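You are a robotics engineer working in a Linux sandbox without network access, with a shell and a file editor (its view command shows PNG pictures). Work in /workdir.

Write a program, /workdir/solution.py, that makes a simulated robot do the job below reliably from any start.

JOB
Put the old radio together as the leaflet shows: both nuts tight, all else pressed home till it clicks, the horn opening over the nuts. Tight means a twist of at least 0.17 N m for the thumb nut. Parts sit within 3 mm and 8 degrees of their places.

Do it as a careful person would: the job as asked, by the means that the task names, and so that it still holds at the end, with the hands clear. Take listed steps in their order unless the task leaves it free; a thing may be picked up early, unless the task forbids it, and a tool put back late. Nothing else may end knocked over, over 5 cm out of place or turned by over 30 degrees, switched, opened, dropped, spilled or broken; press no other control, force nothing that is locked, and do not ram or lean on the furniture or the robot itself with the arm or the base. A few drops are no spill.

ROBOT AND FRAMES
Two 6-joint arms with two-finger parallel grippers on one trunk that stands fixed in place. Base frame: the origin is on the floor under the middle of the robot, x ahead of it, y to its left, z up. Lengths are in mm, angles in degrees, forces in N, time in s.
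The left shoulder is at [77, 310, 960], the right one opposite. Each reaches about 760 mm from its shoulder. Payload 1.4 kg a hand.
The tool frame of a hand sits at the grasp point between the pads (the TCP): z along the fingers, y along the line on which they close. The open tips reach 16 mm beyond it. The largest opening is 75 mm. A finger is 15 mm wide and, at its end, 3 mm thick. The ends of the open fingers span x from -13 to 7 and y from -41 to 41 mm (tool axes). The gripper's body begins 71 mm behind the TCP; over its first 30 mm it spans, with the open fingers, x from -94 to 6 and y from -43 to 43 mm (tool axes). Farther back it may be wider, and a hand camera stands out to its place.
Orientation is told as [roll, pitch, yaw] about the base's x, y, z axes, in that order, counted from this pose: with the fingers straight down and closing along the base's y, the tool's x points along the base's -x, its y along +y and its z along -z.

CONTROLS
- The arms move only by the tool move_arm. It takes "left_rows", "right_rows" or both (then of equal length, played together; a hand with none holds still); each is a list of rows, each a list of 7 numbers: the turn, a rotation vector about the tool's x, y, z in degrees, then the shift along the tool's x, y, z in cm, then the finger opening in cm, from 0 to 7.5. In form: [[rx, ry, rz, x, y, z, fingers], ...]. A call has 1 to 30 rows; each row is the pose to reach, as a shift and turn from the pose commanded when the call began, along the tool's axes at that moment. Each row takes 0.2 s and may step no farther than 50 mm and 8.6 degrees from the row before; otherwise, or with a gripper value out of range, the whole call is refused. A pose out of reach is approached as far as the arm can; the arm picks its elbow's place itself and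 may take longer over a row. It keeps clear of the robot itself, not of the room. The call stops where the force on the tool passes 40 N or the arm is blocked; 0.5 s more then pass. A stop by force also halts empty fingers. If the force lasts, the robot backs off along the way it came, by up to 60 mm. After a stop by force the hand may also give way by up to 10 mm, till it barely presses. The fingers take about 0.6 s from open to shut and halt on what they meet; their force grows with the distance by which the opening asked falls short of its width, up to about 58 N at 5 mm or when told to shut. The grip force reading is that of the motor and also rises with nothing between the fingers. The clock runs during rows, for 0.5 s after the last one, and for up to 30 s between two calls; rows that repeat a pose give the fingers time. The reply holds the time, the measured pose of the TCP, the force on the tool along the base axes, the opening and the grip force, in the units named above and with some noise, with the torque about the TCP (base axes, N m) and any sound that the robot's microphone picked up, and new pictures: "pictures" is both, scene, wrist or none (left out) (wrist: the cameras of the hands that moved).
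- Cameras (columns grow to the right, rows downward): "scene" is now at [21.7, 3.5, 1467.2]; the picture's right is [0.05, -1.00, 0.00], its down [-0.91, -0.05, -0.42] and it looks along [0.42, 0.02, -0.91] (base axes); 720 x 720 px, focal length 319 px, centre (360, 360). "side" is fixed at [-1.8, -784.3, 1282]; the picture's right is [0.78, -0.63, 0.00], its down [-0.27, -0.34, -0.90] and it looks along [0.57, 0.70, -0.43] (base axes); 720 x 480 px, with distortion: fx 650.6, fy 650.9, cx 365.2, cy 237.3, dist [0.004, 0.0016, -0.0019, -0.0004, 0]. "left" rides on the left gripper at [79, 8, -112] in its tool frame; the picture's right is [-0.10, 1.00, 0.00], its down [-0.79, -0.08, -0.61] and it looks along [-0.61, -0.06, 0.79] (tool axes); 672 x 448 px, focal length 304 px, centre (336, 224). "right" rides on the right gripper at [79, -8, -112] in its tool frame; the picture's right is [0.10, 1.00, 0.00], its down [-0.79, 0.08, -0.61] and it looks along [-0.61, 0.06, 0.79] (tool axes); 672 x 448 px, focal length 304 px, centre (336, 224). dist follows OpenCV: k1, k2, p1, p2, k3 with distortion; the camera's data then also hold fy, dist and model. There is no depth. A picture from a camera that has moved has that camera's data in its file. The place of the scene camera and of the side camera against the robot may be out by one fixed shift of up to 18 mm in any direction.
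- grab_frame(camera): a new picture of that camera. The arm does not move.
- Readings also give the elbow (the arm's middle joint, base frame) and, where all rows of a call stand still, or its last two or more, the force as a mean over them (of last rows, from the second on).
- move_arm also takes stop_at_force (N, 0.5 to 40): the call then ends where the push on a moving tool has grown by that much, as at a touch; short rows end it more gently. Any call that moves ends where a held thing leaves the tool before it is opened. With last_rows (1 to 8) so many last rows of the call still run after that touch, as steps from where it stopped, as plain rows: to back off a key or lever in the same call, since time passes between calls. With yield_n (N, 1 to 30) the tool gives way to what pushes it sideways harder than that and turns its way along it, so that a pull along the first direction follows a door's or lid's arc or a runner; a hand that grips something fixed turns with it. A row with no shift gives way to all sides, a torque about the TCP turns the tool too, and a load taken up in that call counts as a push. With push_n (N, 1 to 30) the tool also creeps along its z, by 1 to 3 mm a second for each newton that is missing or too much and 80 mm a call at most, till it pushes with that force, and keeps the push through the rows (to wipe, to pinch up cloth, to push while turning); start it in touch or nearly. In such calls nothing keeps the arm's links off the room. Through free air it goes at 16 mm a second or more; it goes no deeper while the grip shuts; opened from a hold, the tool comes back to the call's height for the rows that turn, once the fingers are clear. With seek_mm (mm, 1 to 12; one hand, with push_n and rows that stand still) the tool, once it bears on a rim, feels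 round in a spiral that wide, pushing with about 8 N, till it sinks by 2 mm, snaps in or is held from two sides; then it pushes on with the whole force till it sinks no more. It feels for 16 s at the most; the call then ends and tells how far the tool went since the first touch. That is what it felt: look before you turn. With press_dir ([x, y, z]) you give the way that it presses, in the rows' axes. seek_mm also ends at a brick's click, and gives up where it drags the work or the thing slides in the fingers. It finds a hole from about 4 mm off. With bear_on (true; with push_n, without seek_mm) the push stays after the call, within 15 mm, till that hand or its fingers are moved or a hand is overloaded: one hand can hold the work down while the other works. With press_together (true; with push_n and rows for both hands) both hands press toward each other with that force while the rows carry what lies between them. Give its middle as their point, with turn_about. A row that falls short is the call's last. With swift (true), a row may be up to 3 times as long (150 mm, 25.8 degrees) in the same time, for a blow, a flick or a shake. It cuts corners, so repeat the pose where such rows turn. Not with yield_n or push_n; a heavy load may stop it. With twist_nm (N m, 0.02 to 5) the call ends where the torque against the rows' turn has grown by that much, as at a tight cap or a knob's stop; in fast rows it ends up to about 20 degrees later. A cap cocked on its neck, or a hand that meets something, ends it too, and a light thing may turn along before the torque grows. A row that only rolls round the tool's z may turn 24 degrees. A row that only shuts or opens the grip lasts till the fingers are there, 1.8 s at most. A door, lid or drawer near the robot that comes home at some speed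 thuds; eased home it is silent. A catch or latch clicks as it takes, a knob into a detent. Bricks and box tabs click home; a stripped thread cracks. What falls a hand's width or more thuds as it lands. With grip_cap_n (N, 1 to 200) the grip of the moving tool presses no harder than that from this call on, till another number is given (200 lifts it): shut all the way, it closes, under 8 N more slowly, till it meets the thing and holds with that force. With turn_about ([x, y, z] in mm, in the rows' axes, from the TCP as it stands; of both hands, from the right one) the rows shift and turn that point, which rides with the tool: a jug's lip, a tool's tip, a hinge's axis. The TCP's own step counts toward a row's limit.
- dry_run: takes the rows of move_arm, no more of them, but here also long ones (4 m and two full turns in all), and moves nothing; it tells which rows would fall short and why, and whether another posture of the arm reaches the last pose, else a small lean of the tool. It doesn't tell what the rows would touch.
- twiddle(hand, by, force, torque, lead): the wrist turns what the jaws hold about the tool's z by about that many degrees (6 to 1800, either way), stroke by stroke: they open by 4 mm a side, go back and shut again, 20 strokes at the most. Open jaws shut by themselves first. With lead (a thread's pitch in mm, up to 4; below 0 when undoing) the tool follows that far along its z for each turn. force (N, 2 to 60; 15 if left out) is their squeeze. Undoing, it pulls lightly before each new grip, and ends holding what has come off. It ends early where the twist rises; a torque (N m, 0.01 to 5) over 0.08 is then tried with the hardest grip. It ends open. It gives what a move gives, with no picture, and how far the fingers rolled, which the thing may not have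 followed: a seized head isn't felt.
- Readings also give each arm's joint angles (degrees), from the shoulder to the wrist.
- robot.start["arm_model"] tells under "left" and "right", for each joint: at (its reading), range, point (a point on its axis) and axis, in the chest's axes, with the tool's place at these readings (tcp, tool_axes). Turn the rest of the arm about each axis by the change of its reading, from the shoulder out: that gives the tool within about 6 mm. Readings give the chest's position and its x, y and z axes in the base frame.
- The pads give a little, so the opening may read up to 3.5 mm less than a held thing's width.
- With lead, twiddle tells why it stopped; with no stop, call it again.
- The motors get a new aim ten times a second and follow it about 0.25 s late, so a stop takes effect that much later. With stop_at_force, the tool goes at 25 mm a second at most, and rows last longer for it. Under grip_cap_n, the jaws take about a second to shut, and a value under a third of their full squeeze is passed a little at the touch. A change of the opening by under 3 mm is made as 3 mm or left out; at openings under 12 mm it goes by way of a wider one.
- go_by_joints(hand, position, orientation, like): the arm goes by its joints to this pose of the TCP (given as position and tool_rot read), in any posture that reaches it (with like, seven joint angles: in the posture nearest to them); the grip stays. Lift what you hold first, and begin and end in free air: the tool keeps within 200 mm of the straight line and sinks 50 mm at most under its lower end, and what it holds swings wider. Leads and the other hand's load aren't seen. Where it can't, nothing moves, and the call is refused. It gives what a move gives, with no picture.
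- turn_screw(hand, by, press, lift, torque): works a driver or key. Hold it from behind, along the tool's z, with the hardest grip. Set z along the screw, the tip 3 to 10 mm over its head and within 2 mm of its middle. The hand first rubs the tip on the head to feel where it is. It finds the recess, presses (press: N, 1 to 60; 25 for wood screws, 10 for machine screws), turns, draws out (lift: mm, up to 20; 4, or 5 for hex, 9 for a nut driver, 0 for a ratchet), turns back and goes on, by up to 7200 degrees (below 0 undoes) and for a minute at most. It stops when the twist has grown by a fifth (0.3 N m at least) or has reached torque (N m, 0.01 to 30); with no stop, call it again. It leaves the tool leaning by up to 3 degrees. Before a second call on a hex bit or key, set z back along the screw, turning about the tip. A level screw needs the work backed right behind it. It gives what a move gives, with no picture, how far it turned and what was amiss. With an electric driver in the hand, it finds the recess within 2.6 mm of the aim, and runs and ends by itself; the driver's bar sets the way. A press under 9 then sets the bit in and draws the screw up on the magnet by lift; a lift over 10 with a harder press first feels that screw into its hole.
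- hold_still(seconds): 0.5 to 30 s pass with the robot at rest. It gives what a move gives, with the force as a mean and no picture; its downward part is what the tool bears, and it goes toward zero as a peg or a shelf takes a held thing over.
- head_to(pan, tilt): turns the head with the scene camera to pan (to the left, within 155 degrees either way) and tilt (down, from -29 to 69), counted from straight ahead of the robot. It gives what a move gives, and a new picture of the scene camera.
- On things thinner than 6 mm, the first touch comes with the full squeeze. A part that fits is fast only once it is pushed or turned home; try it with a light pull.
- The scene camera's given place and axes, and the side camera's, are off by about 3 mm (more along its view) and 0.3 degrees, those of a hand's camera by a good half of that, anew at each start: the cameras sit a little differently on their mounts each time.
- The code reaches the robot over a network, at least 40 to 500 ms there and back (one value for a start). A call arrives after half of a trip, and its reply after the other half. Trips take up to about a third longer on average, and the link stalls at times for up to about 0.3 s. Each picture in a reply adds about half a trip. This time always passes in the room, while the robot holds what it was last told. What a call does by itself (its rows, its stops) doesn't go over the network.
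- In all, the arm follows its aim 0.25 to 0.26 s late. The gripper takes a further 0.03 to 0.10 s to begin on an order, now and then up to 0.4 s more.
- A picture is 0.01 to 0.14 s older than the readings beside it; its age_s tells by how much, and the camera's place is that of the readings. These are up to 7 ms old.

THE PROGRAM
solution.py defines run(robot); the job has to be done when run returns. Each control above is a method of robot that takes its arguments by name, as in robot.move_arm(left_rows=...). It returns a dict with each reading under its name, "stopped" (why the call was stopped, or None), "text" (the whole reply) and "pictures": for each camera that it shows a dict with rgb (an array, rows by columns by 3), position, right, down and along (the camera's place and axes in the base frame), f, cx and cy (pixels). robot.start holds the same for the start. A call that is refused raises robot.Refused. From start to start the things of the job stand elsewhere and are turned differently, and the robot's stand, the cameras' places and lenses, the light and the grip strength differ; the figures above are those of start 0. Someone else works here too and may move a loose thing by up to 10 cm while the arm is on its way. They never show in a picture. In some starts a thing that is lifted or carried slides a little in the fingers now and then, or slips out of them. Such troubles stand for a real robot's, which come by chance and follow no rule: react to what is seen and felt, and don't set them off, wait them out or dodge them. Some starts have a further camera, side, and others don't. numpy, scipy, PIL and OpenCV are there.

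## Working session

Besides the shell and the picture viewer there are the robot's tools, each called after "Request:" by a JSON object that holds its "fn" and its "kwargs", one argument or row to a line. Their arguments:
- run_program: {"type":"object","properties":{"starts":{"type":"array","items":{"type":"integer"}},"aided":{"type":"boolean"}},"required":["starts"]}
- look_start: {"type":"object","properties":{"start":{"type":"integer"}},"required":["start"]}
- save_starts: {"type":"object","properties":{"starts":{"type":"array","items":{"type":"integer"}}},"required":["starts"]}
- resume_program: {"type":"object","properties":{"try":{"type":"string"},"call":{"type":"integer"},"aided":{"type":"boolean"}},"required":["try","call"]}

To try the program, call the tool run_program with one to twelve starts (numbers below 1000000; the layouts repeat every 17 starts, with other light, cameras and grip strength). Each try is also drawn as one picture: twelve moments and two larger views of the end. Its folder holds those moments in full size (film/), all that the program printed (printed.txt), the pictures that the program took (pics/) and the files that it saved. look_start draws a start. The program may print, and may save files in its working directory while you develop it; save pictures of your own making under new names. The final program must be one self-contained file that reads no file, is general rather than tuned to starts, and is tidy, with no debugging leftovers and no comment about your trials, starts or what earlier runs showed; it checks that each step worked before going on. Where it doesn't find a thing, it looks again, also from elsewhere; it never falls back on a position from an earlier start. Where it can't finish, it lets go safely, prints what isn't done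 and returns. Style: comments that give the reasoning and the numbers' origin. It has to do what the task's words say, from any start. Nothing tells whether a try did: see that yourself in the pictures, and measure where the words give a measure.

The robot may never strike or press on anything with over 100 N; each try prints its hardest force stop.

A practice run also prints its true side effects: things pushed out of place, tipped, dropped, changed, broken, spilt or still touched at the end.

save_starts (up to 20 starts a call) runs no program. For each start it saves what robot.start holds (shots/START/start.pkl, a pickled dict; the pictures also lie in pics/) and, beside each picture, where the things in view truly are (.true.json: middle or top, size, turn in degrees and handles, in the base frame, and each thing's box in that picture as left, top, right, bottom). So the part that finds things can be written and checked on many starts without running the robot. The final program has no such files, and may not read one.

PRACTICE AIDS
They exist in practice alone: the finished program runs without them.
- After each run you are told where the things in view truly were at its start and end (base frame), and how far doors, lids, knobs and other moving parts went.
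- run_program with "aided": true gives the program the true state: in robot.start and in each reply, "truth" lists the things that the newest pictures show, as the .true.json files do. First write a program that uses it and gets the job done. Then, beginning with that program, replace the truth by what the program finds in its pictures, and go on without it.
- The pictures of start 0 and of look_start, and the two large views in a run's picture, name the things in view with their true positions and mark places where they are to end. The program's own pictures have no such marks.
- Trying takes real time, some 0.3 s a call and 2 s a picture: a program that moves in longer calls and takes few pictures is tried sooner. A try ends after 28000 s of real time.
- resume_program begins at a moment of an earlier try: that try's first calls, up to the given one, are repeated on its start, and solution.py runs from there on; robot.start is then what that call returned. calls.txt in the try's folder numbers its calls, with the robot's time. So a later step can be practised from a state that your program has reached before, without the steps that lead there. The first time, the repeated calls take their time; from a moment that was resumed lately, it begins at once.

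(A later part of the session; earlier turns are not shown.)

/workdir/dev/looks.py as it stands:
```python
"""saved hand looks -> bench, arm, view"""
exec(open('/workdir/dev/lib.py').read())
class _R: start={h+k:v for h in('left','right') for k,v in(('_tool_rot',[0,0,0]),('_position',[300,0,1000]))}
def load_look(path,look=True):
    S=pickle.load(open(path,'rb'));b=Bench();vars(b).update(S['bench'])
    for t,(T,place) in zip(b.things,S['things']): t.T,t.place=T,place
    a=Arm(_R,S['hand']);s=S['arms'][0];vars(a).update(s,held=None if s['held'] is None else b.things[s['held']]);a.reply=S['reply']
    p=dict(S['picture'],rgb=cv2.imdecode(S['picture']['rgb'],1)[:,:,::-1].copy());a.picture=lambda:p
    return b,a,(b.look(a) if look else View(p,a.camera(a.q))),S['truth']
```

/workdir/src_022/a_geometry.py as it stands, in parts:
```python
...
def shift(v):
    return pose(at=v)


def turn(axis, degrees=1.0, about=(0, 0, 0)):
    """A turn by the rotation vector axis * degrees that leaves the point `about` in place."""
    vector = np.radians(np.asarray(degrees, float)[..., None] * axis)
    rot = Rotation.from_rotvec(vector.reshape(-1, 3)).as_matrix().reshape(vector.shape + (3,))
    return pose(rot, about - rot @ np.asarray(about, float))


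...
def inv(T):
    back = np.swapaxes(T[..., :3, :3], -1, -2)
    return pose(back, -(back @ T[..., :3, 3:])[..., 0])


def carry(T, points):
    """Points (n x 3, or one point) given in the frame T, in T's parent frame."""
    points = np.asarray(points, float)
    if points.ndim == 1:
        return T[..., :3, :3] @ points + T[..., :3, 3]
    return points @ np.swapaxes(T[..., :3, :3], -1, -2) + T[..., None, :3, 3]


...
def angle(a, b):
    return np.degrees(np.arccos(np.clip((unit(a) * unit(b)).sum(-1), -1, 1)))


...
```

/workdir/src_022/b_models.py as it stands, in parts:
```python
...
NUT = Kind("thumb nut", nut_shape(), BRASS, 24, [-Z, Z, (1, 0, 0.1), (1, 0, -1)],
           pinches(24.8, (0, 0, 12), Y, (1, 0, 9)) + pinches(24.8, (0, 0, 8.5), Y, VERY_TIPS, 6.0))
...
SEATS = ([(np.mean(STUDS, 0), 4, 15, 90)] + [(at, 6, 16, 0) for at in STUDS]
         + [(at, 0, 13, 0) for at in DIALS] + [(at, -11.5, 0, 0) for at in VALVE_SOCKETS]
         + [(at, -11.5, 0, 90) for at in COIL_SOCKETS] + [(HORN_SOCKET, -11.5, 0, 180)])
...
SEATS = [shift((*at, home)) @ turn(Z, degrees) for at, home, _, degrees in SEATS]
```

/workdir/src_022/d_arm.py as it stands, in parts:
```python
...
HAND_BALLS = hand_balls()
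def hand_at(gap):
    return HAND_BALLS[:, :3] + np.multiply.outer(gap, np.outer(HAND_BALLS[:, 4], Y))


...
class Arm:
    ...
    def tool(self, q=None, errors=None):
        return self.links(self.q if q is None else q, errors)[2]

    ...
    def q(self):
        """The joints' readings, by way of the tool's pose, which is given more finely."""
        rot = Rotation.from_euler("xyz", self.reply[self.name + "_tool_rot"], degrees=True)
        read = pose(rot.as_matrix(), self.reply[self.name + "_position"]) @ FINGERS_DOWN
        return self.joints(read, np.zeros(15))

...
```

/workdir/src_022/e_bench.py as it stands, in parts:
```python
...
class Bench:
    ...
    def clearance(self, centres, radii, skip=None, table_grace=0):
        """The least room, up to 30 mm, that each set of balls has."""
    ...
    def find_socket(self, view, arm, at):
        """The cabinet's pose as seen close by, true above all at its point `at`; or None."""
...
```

View /tmp/m.png

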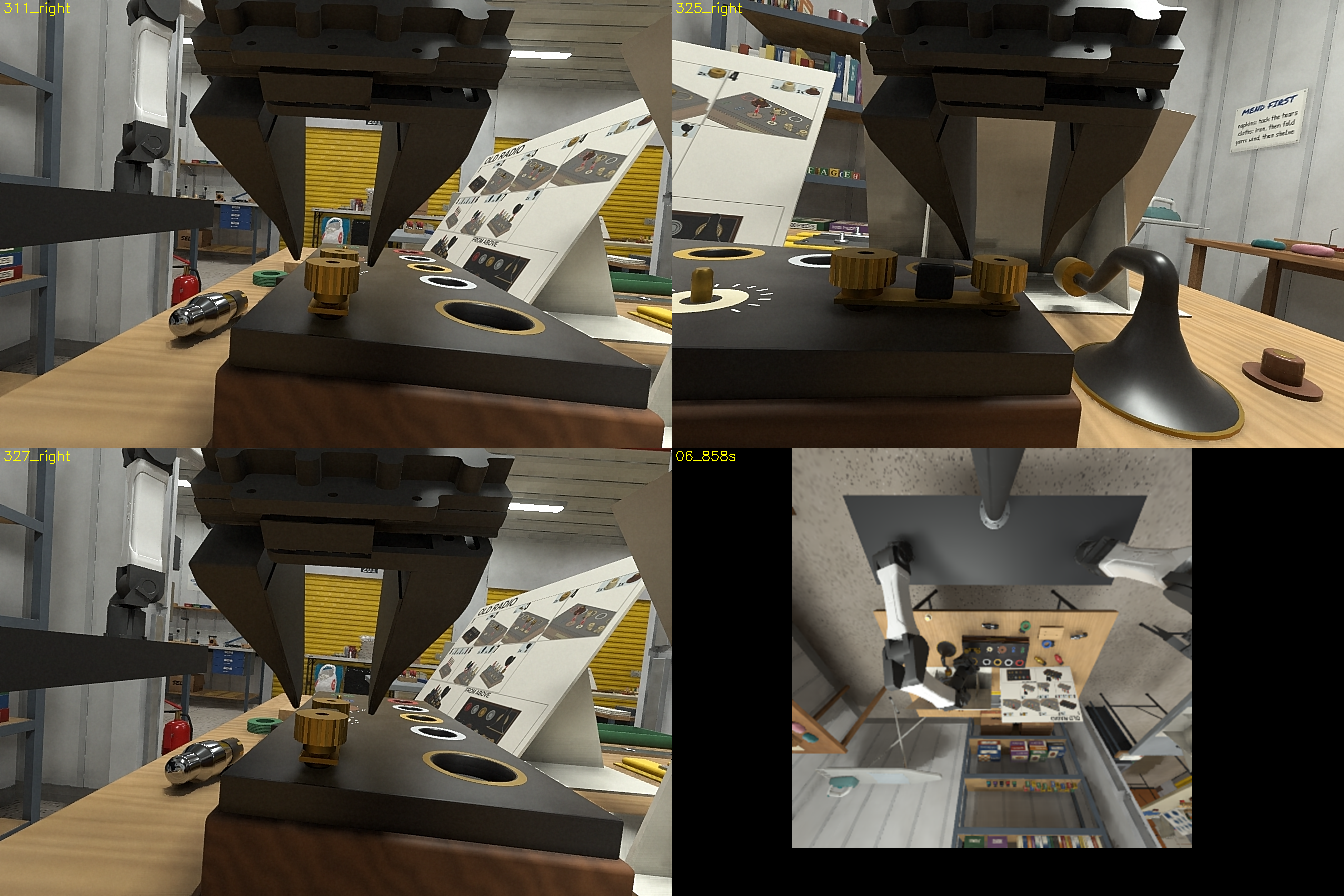

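```bash
cd /workdir; python - <<'E'
import os
os.chdir('/workdir')
exec(open('/workdir/dev/looks.py').read())
b,a,v,truth=load_look('runs/023_start44/looks/0268.pkl')
th=b.things[2]
for g in range(10,27):
    G=NUT.grips[g]
    out=[]
    for dz in (0,-2):
      nut=shift(dz*Z)@b.cabinet@SEATS[2]
      tools=nut@turn(Z,np.arange(0,360,5))@G
      for gap in (24,31):
        c=b.clearance(carry(tools,hand_at(gap)),HAND_BALLS[:,3],th)
        out.append('%.1f'%c.min())
    print(g,'tilt %.0f'%angle(G[:3,2],-Z),G[:3,3].round(1),out)
cab=b.find_socket(v,a,SEATS[2][:3,3]);print(inv(b.cabinet)@cab)
for p,r in (([490.3,-140.2,830.7],[-3.9,-50.6,93.8]),([491.7,-140,830.3],[-4.5,-50.7,94.7]),([482.5,-128.6,832.2],[-.2,-50.4,-15.3]),([489.8,-138.5,833],[-3.9,-50.5,93.8]),([484,-126.4,832.5],[.3,-49.9,-43.9])):
    a.reply=dict(a.reply,right_position=p,right_tool_rot=r)
    T=inv(cab@SEATS[2])@a.tool()
    print(carry(T,(1,0,9)).round(1), a.q.round(0))
E
```

```text
10 tilt 80 [-8.7  0.  14.5] ['-40.7', '-40.7', '-41.6', '-41.6']
11 tilt 70 [-8.1  0.  16. ] ['-33.8', '-33.8', '-35.8', '-35.8']
12 tilt 60 [-7.3  0.  17.4] ['-34.8', '-34.8', '-33.6', '-33.6']
13 tilt 50 [-6.3  0.  18.6] ['-16.1', '-16.1', '-17.9', '-17.9']
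14 tilt 40 [-5.   0.  19.5] ['-0.8', '-0.8', '-1.7', '-1.7']
15 tilt 30 [-3.6  0.  20.3] ['3.5', '0.6', '1.5', '0.1']
16 tilt 20 [-2.1  0.  20.8] ['3.7', '1.2', '1.7', '0.6']
17 tilt 10 [-0.6  0.  21. ] ['3.7', '0.6', '2.2', '0.4']
18 tilt 0 [ 1. -0. 21.] ['2.9', '0.2', '1.5', '-0.3']
19 tilt 10 [ 2.5 -0.  20.7] ['0.9', '-0.7', '0.1', '-2.3']
20 tilt 20 [ 4.  -0.  20.1] ['-0.5', '-2.9', '-1.4', '-3.2']
21 tilt 30 [ 5.4 -0.  19.3] ['-3.0', '-3.3', '-5.0', '-5.0']
22 tilt 40 [ 6.6 -0.  18.3] ['-8.2', '-8.9', '-9.5', '-9.5']
23 tilt 50 [ 7.5 -0.  17. ] ['-19.6', '-19.6', '-20.1', '-20.1']
24 tilt 60 [ 8.3 -0.  15.6] ['-26.7', '-26.7', '-27.3', '-27.3']
25 tilt 70 [ 8.8 -0.  14.1] ['-43.4', '-43.4', '-44.8', '-44.8']
26 tilt 80 [ 9.  -0.  12.6] ['-51.1', '-51.1', '-51.1', '-51.1']
[[ 1.    0.01  0.   -3.97]
 [-0.01  1.    0.    0.28]
 [-0.   -0.    1.   -1.91]
 [ 0.    0.    0.    1.  ]]
[-1.2 -1.5 12.5] [  8.  41.  91.  38.  50. -79.]
[ 0.2 -1.2 12.1] [  8.  41.  90.  38.  50. -80.]
[-0.9  0.2 13.7] [ 31.  28. 117.  -4. -34.  34.]
[-1.7  0.2 14.8] [  8.  40.  91.  38.  50. -79.]
[ 0.1 -0.5 15.8] [ 34.  39.  93.  34. -48.  72.]
```

```bash
cd /workdir; grep "thumb nut" /tmp/t9.txt | awk '{print $3,$5}' | sort | uniq -c; awk '/STEP 11/,0' runs/023_start46/log.txt | grep -vE "push|loose #.* .* .* .*\[" | cut -c1-200 | head -70;  grep -B12 -A3 "SETBACK" runs/023_start45/log.txt | cut -c1-200
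```

```text
      1 'thumb 72,
      1 [L +30>+30
      1 [L +40>+40
      1 [L +50>+50
      1 [R +10>+10
     23 [R +20>+20
      3 [R +30>+30
      2 [R +40>+40
1427.6 STEP 11 horn
1434.0 survey #406 cabinet [526.5 -85.6 806.8] [ 0.  -0.  -0.4] []
1437.0    look 634
1448.5 PLAN horn R grip 369 at [-16.8   0.   79.8] z [0.64, 0.0, -0.77] cost 30.2 take 1.3 put 1.1 spare
1455.8    look 636
1456.2   take horn [-2.6  0.9  5.4] [0.5 0.2 0.2]
1457.7   at grip horn [ 2.8  0.9 -0.3] [-0.2  0.3  0.2]
1458.4   at grip horn [-1.   0.3  0.4] [-0.2  0.3 -0.1]
1459.4   gripped right gap 15.7 horn 15.80
1462.4    look 641
1462.5    held #437 0.64 253.28 [ 612.5 -365.1  812.5] z [-1.0, -0.06, 0.05]
1462.6    held #438 0.12 227.92 [ 596.8 -364.7  915. ] z [-0.54, 0.02, -0.84]
1467.9    look 643
1468.1    held #439 0.67 206.89 [ 452.8 -362.6  779.8] z [-0.02, 0.01, 1.0]
1468.2    held #440 0.32 249.34 [ 460.9 -336.8  747.8] z [-0.08, -0.13, 0.99]
1470.5   laid right gap 15.7 [-7.9  0.6  0.4] [0.  0.3 0.3] [-0.3  0.3 -0.2 -0.2  0.4  0.1]
1476.5    look 649
1486.9 PLAN horn R grip 392 at [-28.2   0.  148.2] z [-0.64, -0.0, -0.77] cost 10.9 take 2.2 put 8.6 final
1493.1    look 651
1493.5   SETBACK it is not where it was
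1499.0 survey #471 cabinet [526.5 -85.6 806.8] [ 0.  -0.  -0.4] []
1502.0    look 656
1513.8 PLAN horn R grip 393 at [-28.3   0.  148.7] z [-0.5, -0.0, -0.87] cost 13.2 take 1.9 put 9.3 final
1521.0    look 658
1521.4   SETBACK it is not where it was
1526.0 survey #502 cabinet [526.5 -85.6 806.8] [ 0.  -0.  -0.4] []
1528.9    look 662
1540.3 PLAN horn R grip 347 at [-28.3  -0.1 148.7] z [-0.51, -0.17, -0.85] cost 14.9 take 3.1 put 8.8 final
1547.2    look 664
1547.6   SETBACK it is not where it was
1552.5 survey #533 cabinet [526.5 -85.6 806.8] [ 0.  -0.  -0.4] []
1555.3    look 668
1567.0 PLAN horn R grip 286 at [-16.3   0.5 150.5] z [-0.5, -0.61, -0.61] cost 16.6 take 5.6 put 10.0 final
1575.5    look 670
1575.9   take horn [-8.6  1.4 -3. ] [-0.7 -0.9  1.4]
1578.0   at grip horn [-0.5  0.5 -0. ] [-0.1 -0.  -0.4]
1579.0   gripped right gap 27.4 horn 26.00
1581.9    look 674
1582.0    held #564 0.54 782.89 [ 449.6 -364.1  773.9] z [0.02, 0.0, 1.0]
1582.2    held #565 0.70 992.56 [ 445.9 -364.4  774.4] z [0.05, -0.01, 1.0]
1582.2   slid [-2.1  4.4 -0.5] [ 2.3 -0.1  2.2]
1589.2    look 677
1589.2   posts 147 9.03 [[-226.48103489720717, 154.40449492819943, 178.46596383540782], [-148.55518545163784, 246.66607635927357, 172.2055016111159]] [1. 1.] [1.6 1.6]
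1595.6    look 679
1595.7    socket #566 0.96 [528.2 -85.7 808. ] z [-0.0, 0.0, 1.0]
1599.6    look 681
1599.7    socket #567 0.97 [529.5 -85.5 807.8] z [-0.0, 0.0, 1.0]
1600.3    horn #568 0.83 [ 572.2 -217.8  824.7] z [-0.01, 0.05, 1.0]
1600.3    horn #569 0.73 [ 572.2 -217.8  824.7] z [-0.01, 0.05, 1.0]
1600.3    horn #570 0.83 [ 571.3 -216.8  825.2] z [-0.01, 0.05, 1.0]
1600.4    horn #571 0.89 [ 571.3 -216.8  825.2] z [-0.01, 0.05, 1.0]
1600.4   line up right gap 27.4 [-5.7  8.9 15.5] [ 3.1  0.8 -0. ] [0. 0. 0.] [ 0.  -0.  -0.3]
1607.1    look 683
1607.2    socket #572 0.97 [529.4 -85.7 807.6] z [-0.0, 0.0, 1.0]
1611.6    look 685
1611.7    socket #573 0.98 [526.1 -85.3 805.8] z [0.0, -0.0, 1.0]
1612.4    horn #574 0.62 [ 566.2 -208.4  807.7] z [0.01, -0.01, 1.0]
1612.4    horn #575 0.54 [ 566.2 -208.4  807.7] z [0.01, -0.01, 1.0]
1612.5    horn #576 0.83 [ 564.6 -206.7  808.1] z [0.01, -0.01, 1.0]
1612.5    horn #577 0.69 [ 564.6 -206.7  808.1] z [0.01, -0.01, 1.0]
1612.5   line up right gap 27.4 [ 1.2 -1.2 -1.7] [-0.8 -0.6  0. ] [0. 0. 0.] [-0.   0.   0.6]
1612.5   lined up: tilt 54 eye [-109.1  -47.7  197.5] gap 27.4
1612.5 STATE lined11 call 685
1618.4     dip [0. 0.] -> [-1.9  0.5 -8. ] turn [0.2 0.3 0.2] F [0.1, 0.5, 0.7] T [0.06, 0.05, -0.02] lag [-0.   0.1  0.5 -0.8 -0.  -0.1] 
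1621.0     light [0. 0.] -> [ -2.8   2.2 -10.5] turn [0.4 0.4 0.1] F [4.3, -0.4, 4.6] T [-0.13, 0.24, 0.02] lag [ 0.  -0.1  0.8  0.8 -1.6 -0.6] 
1622.2    look 688
1622.3    socket #578 0.97 [526.2 -84.9 805.8] z [0.0, -0.0, 1.0]
1628.9    look 690
1629.0    socket #579 0.97 [529.4 -85.9 807.6] z [0.0, 0.0, 1.0]
1629.7    horn #580 0.77 [ 566.8 -209.8  796.8] z [-0.01, 0.01, 1.0]
1527.0    loose #291 0.75 140.88 0.80 [627.9 350.6 758. ] z [0.28, -0.95, 0.12]
1527.1    loose #292 0.75 136.21 0.80 [627.8 350.6 758.1] z [0.29, -0.95, 0.12]
1527.1    loose #293 0.72 137.64 0.80 [627.9 350.6 758.2] z [0.29, -0.95, 0.12]
1527.2    loose #294 0.44 71.52 0.80 [660.1 270.7 746.2] z [-0.44, 0.79, 0.43]
1528.0 PLAN silver valve L grip 30 at [ 3.5 -0.  47. ] z [-0.87, 0.0, 0.5] cost 20.0 take 6.1 put 1.3 spare
1530.6    look 657
1530.8    loose #295 0.70 [626.5 349.1 761.8] z [0.29, -0.95, 0.09]
1530.9    loose #296 0.71 [626.6 349.1 761.7] z [0.29, -0.95, 0.09]
1530.9    loose #297 0.70 [627.1 349.  760.2] z [0.29, -0.95, 0.12]
1530.9   take silver valve [0.6 0.2 2.9] [-0.2  0.4  0.4]
1532.3   at grip silver valve [-2.2  5.6  3.4] [-0.4 -0.  -0.1]
1533.2   at grip silver valve [-1.7  3.   3.4] [-0.4 -0.1 -0. ]
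1533.2   SETBACK the fingers met something
1539.1 survey #298 cabinet [595.5  58.2 816.2] [ 0. -0. -1.] []
1542.5    look 664
1542.7    loose #299 0.67 147.20 1.00 [627.3 350.7 761.4] z [0.29, -0.95, 0.09]
```

```bash
cd /workdir; ls; wc -l src/*; cat dev/build.sh; cat dev/sub.py
```

```text
dev
pics
runs
shots
solution.py
src
src_016
src_018
src_019
src_021
src_022
start0
v
   280 src/a_geometry.py
   211 src/b_models.py
   280 src/c_vision.py
   293 src/d_arm.py
   486 src/e_bench.py
   350 src/f_plan.py
   660 src/g_work.py
   143 src/z_debug.py
  2703 total
#!/bin/bash
# build.sh [experiment file]  : debug build;   build.sh final : tidy build
cd /workdir
if [ "$1" = final ]; then cat src/[a-y]_*.py | grep -v '^ *TRACE(' > solution.py
else cat src/[a-y]_*.py src/z_debug.py $1 > solution.py; fi
python -m py_compile solution.py && rm -rf __pycache__ && wc -l solution.py
def sub(path, old, new):
    s=open(path).read()
    assert s.count(old)==1, (path, old, s.count(old))
    open(path,'w').write(s.replace(old,new))
A,B,C,D,E,F,G,ZD=['/workdir/src/'+n+'.py' for n in 'a_geometry b_models c_vision d_arm e_bench f_plan g_work z_debug'.split()]
```

```bash
cd /workdir; cat src/g_work.py | sed -n 1,420p
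```

```text
# ---------------------------------------------------------------------------------------------
# The work.
# ---------------------------------------------------------------------------------------------

# A part finds its hole from a good mm off, and the cameras aim about as well. So it is tried at
# the points of a honeycomb round the aim, the nearest first.
SPOTS = np.vstack([(0, 0)] + [
    radius * carry(turn(Z, first + np.array([0, 180, 60, 240, 120, 300])), X)[:, :2]
    for radius, first in ((1.7, 0), (2.9, 30), (3.4, 0))])
# It hovers this far over the rim and is sent this far past it.
HOVER, PLUNGE = 3, 8.5
# A nut bites 6.5 mm above its seat and goes down by 1 mm a turn. It needs 0.17 N m, and the
# wrist's friction may add some tenths to the reading.
THREAD, TIGHT = 6.5, 0.45
# A part is given up after so many setbacks.
PATIENCE = 7
# A picture that shows nothing of use may leave a fit without data, which is a setback as well.
TROUBLES = (Setback, ValueError, IndexError, cv2.error)


class Worker:
    def __init__(self, robot):
        self.robot, self.bench = robot, Bench()
        self.arms = [Arm(robot, "left"), Arm(robot, "right")]
        self.planner, self.posts = Planner(self.bench, self.arms), []

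    # ----- Getting ready

    def get_ready(self):
        for arm in self.arms:
            # The hands start high above the table and only draw farther off.
            arm.travel(np.linspace(arm.q, arm.parked, 30))
        for pan, tilt in [(0, 56), (0, 45), (15, 62), (-15, 62)]:
            picture = self.robot.head_to(pan=pan, tilt=tilt)["pictures"]["scene"]
            if self.bench.first_sight(picture):
                break
        else:
            raise Setback("the cabinet is not to be seen")
        self.bench.survey(picture)
        TRACE("survey", self.bench, picture)
        for arm in self.arms:
            self.calibrate(arm)

    def viewpoints(self, arm, centre, nearest, farthest, aside=0, askance=0, count=3000):
        """Joint angles, well clear of everything, at which the hand's camera looks at `centre`.

        aside:   how many mm to the left or right of it they may look instead.
        askance: how many degrees to a side of the picture it may show.
        Gives also by how many degrees each line of sight slants.
        """
        yaw, tilt, lean, aside, askance, far = self.planner.random.uniform(
            (-130, -70, -35, -aside, -askance, nearest), (130, 40, 35, aside, askance, farthest),
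            (count, 6)).T
        tools = turn(Z, yaw) @ turn(Y, tilt) @ turn(X, lean) @ FINGERS_DOWN
        # Off the picture's middle, by 18 degrees or to one side, the fingers do not hide it.
        sight = carry(tools @ turn(Y, -20 - 0.6 * np.abs(askance)) @ turn(X, askance), Z)
        tools[:, :3, 3] = (centre + np.outer(aside, Y) - sight * far[:, None]
                           - carry(tools, arm.mount[:3, 3]))
        q, slant = arm.joints(tools), angle(sight, -Z)
        some = (arm.slack(q) > 8) & (slant < 60 + np.abs(askance) / 3)
        centres, radii = arm.balls(q[some], 75)
        some[some] = self.bench.clearance(centres, radii + 20) > 20
        return q[some], slant[some]

    def calibrate(self, arm):
        """Finds the joints' offsets and the camera's seat from views of the cabinet."""
        bench, sightings = self.bench, []
        views = self.viewpoints(arm, bench.cabinet[:3, 3], 220, 340, 80)[0]
        # The task's figures: joints up to 6 degrees off, the head camera up to 18 mm, a hand's
        # camera about 2 mm and 0.2 degrees. Play and sag blur each view by 0.15 degrees, 0.7 mm.
        spread, start = np.repeat([3.0, 12, 2, 0.2], (6, 3, 3, 3)), arm.errors.copy()
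        blur = np.diag(np.repeat([0.15, 0.7], 3) ** 2)

        def miss(errors, q, camera):
            off = inv(arm.camera(q, errors)) @ camera
            return np.concatenate([turn_of(off), off[..., :3, 3]], -1)

        def misses(errors):
            return np.concatenate([(errors - start) / spread] + [
                root @ miss(errors, q, camera) for q, camera, root in sightings])

        unsure = np.diag(spread ** 2)
        for _ in range(min(16, len(views))):
            slopes = np.stack([miss(arm.errors + 0.1 * step, views, arm.camera(views)) / 0.1
                               for step in np.eye(15)], -1)
            doubts = slopes @ unsure @ np.swapaxes(slopes, 1, 2)
            # The view that tells the most is next, if it is not far to go.
            k = np.argmax(np.linalg.slogdet(doubts + blur)[1] - np.abs(views - arm.q).max(1) / 60)
            goal, views = views[k], np.delete(views, k, 0)
            degrees = np.clip(2 * np.sqrt(np.diag(doubts[k])[:3].max()), 0.6, 4.5)
            try:
                self.go(arm, goal, spare=5 * degrees)
            except Setback:
                continue
            view = bench.look(arm)
            T, found, weight = bench.find_cabinet(view, arm, degrees)
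            TRACE("calibration", view, CABINET, T, found, degrees)
            if found > 0.62:
                root = np.linalg.inv(np.linalg.cholesky(np.linalg.inv(weight) + blur))
                sightings.append((arm.q, bench.cabinet @ inv(T) @ view.T, root))
                solution = least_squares(misses, arm.errors, loss="soft_l1", f_scale=2)
                arm.errors, unsure = solution.x, np.linalg.inv(solution.jac.T @ solution.jac)
                TRACE("errors", arm, solution.fun[15:])
            if len(sightings) == 7:
                return
        if len(sightings) < 4:
            raise Setback(f"the {arm.name} hand's camera does not find the cabinet")

    # ----- Moving

    def go(self, arm, goal, spare=0):
        """Takes the arm through free air to these joint angles, with the other out of the way."""
        if not self.planner.other(arm).held:
            self.park(self.planner.other(arm))
        if arm.slack(goal) < -3:
            raise Setback("it is out of reach")
        if not arm.travel(self.planner.route(arm, goal, spare)):
            raise Setback("the arm was stopped on its way")

    def park(self, arm):
        if not arm.away and not arm.travel(self.planner.route(arm, arm.parked)):
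            raise Setback("the arm was stopped on its way back")

    @staticmethod
    def edge_along(arm, way):
        """Shifts the hand by `way`, or by as much of it as is within reach."""
        path = arm.joints(line(arm.tool(), shift(way) @ arm.tool(), 4))
        some = np.logical_and.accumulate(arm.slack(path) > min(-3, arm.slack(arm.q) - 1))
        if some.any():
            arm.travel(path[some], 0.4)

    # ----- Finding

    def survey(self, afresh=False):
        for arm in self.arms:
            self.park(arm)
        for thing in self.bench.things * afresh:
            thing.T = thing.known = None
        picture = self.robot.grab_frame(camera="scene")["pictures"]["scene"]
        self.bench.survey(picture)
        TRACE("survey", self.bench, picture)

    def look_at(self, point, far, slant=0, thing=None):
        """A view of a point from about so far off and so aslant, by the hand better placed for it."""
        best, marks = (np.inf, None, None), point + grid((-8, 8), (-8, 8), [3])
        for arm in self.arms:
            views, slants = self.viewpoints(arm, point, far - 20, far + 30)
            costs = (np.abs(slants - slant) / 12 + np.abs(views - arm.q).max(1) / 50
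                     - arm.side * point[1] / 200)
            if thing and len(views):
                costs += 4 * self.bench.hidden(marks, arm.camera(views)[:, :3, 3], thing).mean(1)
            if len(views) and costs.min() < best[0]:
                best = (costs.min(), arm, views[costs.argmin()])
        _, arm, goal = best
        if arm is None:
            raise Setback("no hand's camera gets a view of it")
        self.go(arm, goal)
        return arm, self.bench.look(arm)

    def inspect(self, thing):
        """Takes a close look at a thing and its neighbours. Tells whether it is really there."""
        shape, neighbours = thing.kind.shape, self.bench.neighbours(thing, 45)
        # From straight above brass glares, a tall thing hides its foot and a fallen one does not
        # show which side is up.
        steep = shape.high[2] * thing.T[2, 2] < 70 and thing.lost is None
        for slant in (22, 45) if steep else (45, 22):
            arm, view = self.look_at(thing.middle, 195 + 1.2 * shape.radius, slant, thing)
            for other in neighbours:
                self.bench.find_loose(view, arm, other, False)
            if self.bench.find_loose(view, arm, thing, True):
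                for other in neighbours:
                    if other.T is not other.known and clash(shape, thing.T, other.kind.shape, other.T):
                        other.T = None
                return True
        return False

    def suspects(self, thing, just_laid):
        """Poses in which a thing may lie, the likeliest first. It looks about as more are wanted."""
        bench = self.bench
        if just_laid:
            yield thing.T
        for _ in range(3):
            self.survey()
            poses = [T for T in (thing.T, thing.known) if T is not None]
            if thing.lost is not None:
                poses += [shift(point) @ thing.kind.rests[0] for point in bench.news]
                poses.sort(key=lambda T: np.linalg.norm(T[:3, 3] - thing.lost))
            yield from poses[:4]
        # The hands' cameras see behind what the head's cannot.
        points = bench.cabinet[:2, 3] + grid((40, -160), (0, 300, -300))
        for x, y in points if thing.lost is None else [thing.lost[:2], *points]:
            try:
                view = self.look_at(np.array([x, y, bench.table]), 330)[1]
            except Setback:
                continue
            thing.T = None
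            bench.find_things(view, [thing])
            if thing.T is not None:
                yield thing.T

    def locate(self, thing, just_laid):
        """Makes sure where a thing lies now: someone may have moved it, or it may have fallen."""
        thing.mistakes = []
        for T in self.suspects(thing, just_laid):
            if all(np.linalg.norm(carry(T, thing.kind.shape.middle) - point) > 15 for point in thing.mistakes):
                thing.T = T
                if self.inspect(thing):
                    return
                thing.mistakes.append(thing.middle)
                thing.T, thing.known = None, None if thing.known is T else thing.known
        raise Setback("it is not to be found")

    # ----- Taking and laying down

    def grasp(self, move):
        bench, arm, thing, kind = self.bench, move.arm, move.thing, move.thing.kind
        width, grip, place = kind.widths[move.grip], kind.grips[move.grip], thing.place
        thing.T, thing.known, thing.place, arm.gap = move.start, move.start, None, width + ROOM
        self.go(arm, arm.joints(move.start @ grip @ shift(-STAND_OFF * Z)))
        view = bench.look(arm)
        cabinet = None if place is None else bench.find_socket(view, arm, place[:3, 3])
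        if cabinet is not None:
            thing.T = cabinet @ inv(bench.cabinet) @ move.start
        elif not bench.confirm(view, arm, thing):
            raise Setback("it is not where it was")
        aim = thing.T @ grip
        TRACE("take", thing, inv(move.start @ grip) @ aim)
        # The joints' play swallows small corrections, so a poor arrival is made again from 12 mm.
        for back in (0.6 * STAND_OFF, 12):
            ran = arm.straight(aim @ shift(-back * Z), aim)
            off = inv(arm.tool()) @ aim
            TRACE("at grip", thing, off)
            # In free air the soft wrist ends up within 0.8 degrees of its aim.
            miss, free = np.linalg.norm(off[:3, 3] * (1, 0.5, 1)), np.linalg.norm(turn_of(off)) < 1.3
            if not (ran and free) or miss < 1.5:
                break
        if not (ran and free) or miss > 3.5:
            raise Setback("the fingers met something")
        arm.fingers(0)
        TRACE("gripped", arm, thing, width)
        if not -5 < arm.opening - width < 4.5:
            arm.fingers(width + ROOM)
            raise Setback("the fingers did not close on it as they should")
        # The pads bring it to their middle and square to them; the rest of the miss remains.
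        arm.anchor = arm.grip = shift(off[:3, 3] * (1, 0, 1)) @ turn(Y, turn_of(off)[1]) @ inv(grip)
        arm.held, arm.taken = thing, (thing.T, arm.tool())
        thing.T = thing.known = None

    def lift(self, arm):
        self.edge_along(arm, LIFT * Z)
        self.check_hold(arm)

    def check_hold(self, arm):
        """Looks how the part sits in the hand. Gives the view."""
        if not arm.loaded:
            raise Setback("it slipped out of the fingers")
        view = self.bench.look(arm)
        self.bench.find_held(view, arm)
        return view

    def lay_down(self, arm, end, planned):
        """Lays the held part at `end`. `planned` is the tool's pose for that if it has not slid."""
        bench, thing = self.bench, arm.held
        self.go(arm, arm.joints(shift(LIFT * Z) @ planned))
        self.check_hold(arm)
        level, tool = bench.level(carry(end, thing.kind.shape.middle)), end @ inv(arm.grip)
        q = arm.joints(tool)
        if arm.slack(q) < -2 or bench.clearance(*arm.balls(q, arm.opening + ROOM)) < -2:
            # It has slid too far for that, and is let go of where it first touches.
            lowest = carry(planned @ arm.grip, thing.kind.shape.points)[:, 2].min()
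            tool = shift(max(level - lowest, -2) * Z) @ planned
        # The table's height is known to some 1.5 mm. The joints' friction may once pass for a touch.
        for _ in range(2):
            if arm.straight(shift(-1.5 * Z) @ tool, speed=0.25, free=False, stop_at_force=14):
                break
        TRACE("laid", arm, arm.part @ inv(end), arm.command - arm.q)
        self.let_go(arm, ROOM)
        thing.T = thing.known = end
        usual = any(angle(end[2, :3], rest[2, :3]) < 5 for rest in thing.kind.rests[:thing.kind.usual])
        thing.lost = None if usual else end[:3, 3]
        self.edge_along(arm, -STAND_OFF * arm.tool()[:3, 2])

    @staticmethod
    def let_go(arm, room):
        arm.fingers(arm.opening + 2 + room)
        arm.held = None

    def recover(self):
        """After a setback: lays down what is held, and draws the hands off."""
        for arm in self.arms:
            if arm.loaded:
                self.lift(arm)
                self.lay_down(arm, *(self.planner.resting_place(arm) or arm.taken))
                continue
            if arm.held:
                arm.held.lost = arm.part[:3, 3]
            if arm.gap == 0:
                self.let_go(arm, RELEASE)
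            if self.bench.clearance(*arm.balls(arm.q, arm.opening)) < 15:
                self.edge_along(arm, -STAND_OFF * arm.tool()[:3, 2])

    # ----- Fitting

    @staticmethod
    def dip(arm, seat, rim, spot, depth):
        """Brings the held part over its seat, `spot` beside it, and lowers it past the rim."""
        part, wrist = arm.part, arm.links(arm.q)[1]
        ahead = unit((seat[:3, 3] - wrist[:3, 3]) * (1, 1, 0))
        # A part that misses is swept ahead as the wrist folds, so it starts a little short.
        over = shift((spot[0] - 0.5) * ahead + spot[1] * np.cross(Z, ahead) + (rim + HOVER) * Z) @ seat
        # The swing joint has 2 mm of backlash, so it always comes in from the same side.
        aside = shift(3 * unit(np.cross(Z, seat[:3, 3] - arm.base))) @ over
        raised = shift(max(over[2, 3] - part[2, 3], 0) * Z) @ part
        poses = [line(part, raised, 3), line(raised, aside, 3, 2), [aside], line(aside, over, 1.5), [over]]
        if depth:
            poses += [line(over, shift(-(HOVER + depth) * Z) @ over, 2)]
        path = arm.reaching(np.concatenate(poses) @ inv(arm.grip))
        if not arm.follow(np.vstack([path, path[-1]]), free=not depth):
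            raise Setback("the hand was stopped over the seat")

    def watch_posts(self, arm, at):
        """Two poses of the other arm from which its camera sees the held horn's plug and `at`."""
        bench, other = self.bench, self.planner.other(arm)
        views = self.viewpoints(other, at + 15 * Z, 200, 360, askance=40, count=40000)[0]
        views = views[self.planner.apart(other, *other.balls(views, 75)) > 40][:400]
        if len(views) < 2:
            raise Setback("the other hand gets no view of its place")
        other.fingers(75)
        cameras, view = other.camera(views), bench.look(other)
        eyes, free = cameras[:, :3, 3], cv2.erode(view.free, np.ones((21, 21)))

        def shown(points):
            """Which of these points would lie in each picture, and not behind its own fingers."""
            pixels = view.project(carry(view.T @ inv(cameras), points))[0]
            return view.at(free, pixels.reshape(-1, 2)).reshape(len(views), -1) > 0

        # Lines of sight to the near half of the socket's rim and to the plug above it.
        toward = unit((eyes - at) * (1, 1, 0))
        marks = np.stack([at + 27 * carry(turn(Z, degrees), toward) + height * Z
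                          for degrees in (-80, 0, 80) for height in (4, 25, 45)], 1)
        clear = shown(marks) & ~bench.hidden(marks, eyes)
        clear &= self.planner.apart(other, sight_lines(marks, eyes), 0) > 1
        # The neck and the bell's rim tell how it leans.
        whole = shown(carry(arm.part, HORN.shape.hoops[::3, :3])).mean(1) + shown(carry(arm.part, HORN.shape.creases[::9, :3])).mean(1)
        costs = (6 * (~clear).mean(1) + 1.5 * (2 - whole) + np.linalg.norm(eyes - at, axis=1) / 150
                 + np.abs(angle(eyes - at, Z) - 55) / 25)
        # Depth comes from the angle between the two.
        pairs = (costs[:, None] + costs + np.abs(views[:, None] - views).max(2) / 100
                 + 60 / (1 + np.minimum(angle(eyes[:, None] - at, eyes - at), 60)))
        pair = list(np.unravel_index(pairs.argmin(), pairs.shape))
        TRACE("posts", len(views), pairs.min(), (eyes - at)[pair].tolist(), clear[pair].mean(1), whole[pair])
        return list(views[pair])

    def sight(self, arm, place, touching=False):
        """The poses of the held part's seat and of that part, as a camera sees them together."""
        bench, other = self.bench, self.planner.other(arm)
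        if not arm.loaded:
            raise Setback("it slipped out of the fingers")
        if arm.held.kind is not HORN:
            view = bench.look(arm) if touching else self.check_hold(arm)
            cabinet = bench.find_socket(view, arm, place[:3, 3])
            if cabinet is None:
                raise Setback("its place is not to be seen")
            return cabinet @ place, arm.part
        # The horn's bell hides plug and socket from the hand that holds it.
        socket, views = carry(bench.cabinet, (*place[:2, 3], 0)), []
        self.posts, other.gap = self.posts[::-1] or self.watch_posts(arm, socket), 75
        for post in self.posts:
            if np.abs(other.q - post).max() > 2:
                self.go(other, post)
            view = bench.look(other)
            view.hide_balls(*arm.balls(arm.q, arm.opening))
            cabinet = bench.find_socket(bench.without(view, arm), other, place[:3, 3])
            if cabinet is None:
                raise Setback("its place is not to be seen")
            view = bench.without(view, other, HORN.shape, shift(socket + 5 * Z - HORN.shape.middle))
            view.T = bench.cabinet @ inv(cabinet) @ view.T
            views.append(view)
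        part = bench.find_horn(views, arm)
        if part is None:
            raise Setback("its plug is not to be seen")
        return bench.cabinet @ place, part

    def line_up(self, arm, place, rim):
        """Brings the held part just over its place. Gives that place as the hand sees it."""
        for _ in range(4):
            seat, part = self.sight(arm, place)
            arm.grip = inv(arm.tool()) @ part
            if arm.held.kind.round:
                # Only its axis matters, so the hand need not turn about that.
                seat = pose(swing(part[:3, 2], seat[:3, 2])[:3, :3] @ part[:3, :3], seat[:3, 3])
            elif arm.held.kind is HORN:
                # Its plug is round, and 2 of the 8 degrees allowed spare the arm 10 mm of reach.
                seat = seat @ turn(Z, np.clip(turn_of(inv(seat) @ part)[2], -2, 2))
            miss = inv(shift((rim + HOVER) * Z) @ seat) @ part
            TRACE("line up", arm, miss, inv(self.bench.cabinet @ place) @ seat)
            q = arm.joints(shift(np.outer((0, rim), Z)) @ seat @ inv(arm.grip))
            if self.bench.clearance(*arm.balls(q, arm.opening)).min() < -4:
                raise Setback("it sits so in the fingers that they would hit the radio")
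            if np.linalg.norm(miss[:3, 3] * (1, 1, 0.5)) < 3.5 and np.linalg.norm(turn_of(miss)) < 2:
                break
            self.dip(arm, seat, rim, (0, 0), 0)
        return seat

    def depth(self, arm, place, rim):
        """How far past the rim a camera sees the held part; 0 if it has gone down beside it."""
        seat, part = self.sight(arm, place, touching=True)
        arm.grip, (*aside, height) = inv(arm.tool()) @ part, (part - seat)[:3, 3]
        TRACE("seen", (part - seat)[:3, 3] - rim * Z)
        return (rim - height) * (np.linalg.norm(aside) < 4.5 and height > -4.5)

    def plug_in(self, arm, place, rim, gently):
        """Gets the held part into its hole or onto its pins and presses it down."""
        # On the rim a part seems up to 2.6 mm low, and a valve meets its springs 3 to 5 mm down.
        # The link has no click to vouch for it, but drops all of its 11 mm.
        least = 6.5 if arm.held.kind is LINK else 2.9
        for spot in SPOTS:
            # A miss may shift it in the fingers, so it is lined up anew each time.
```

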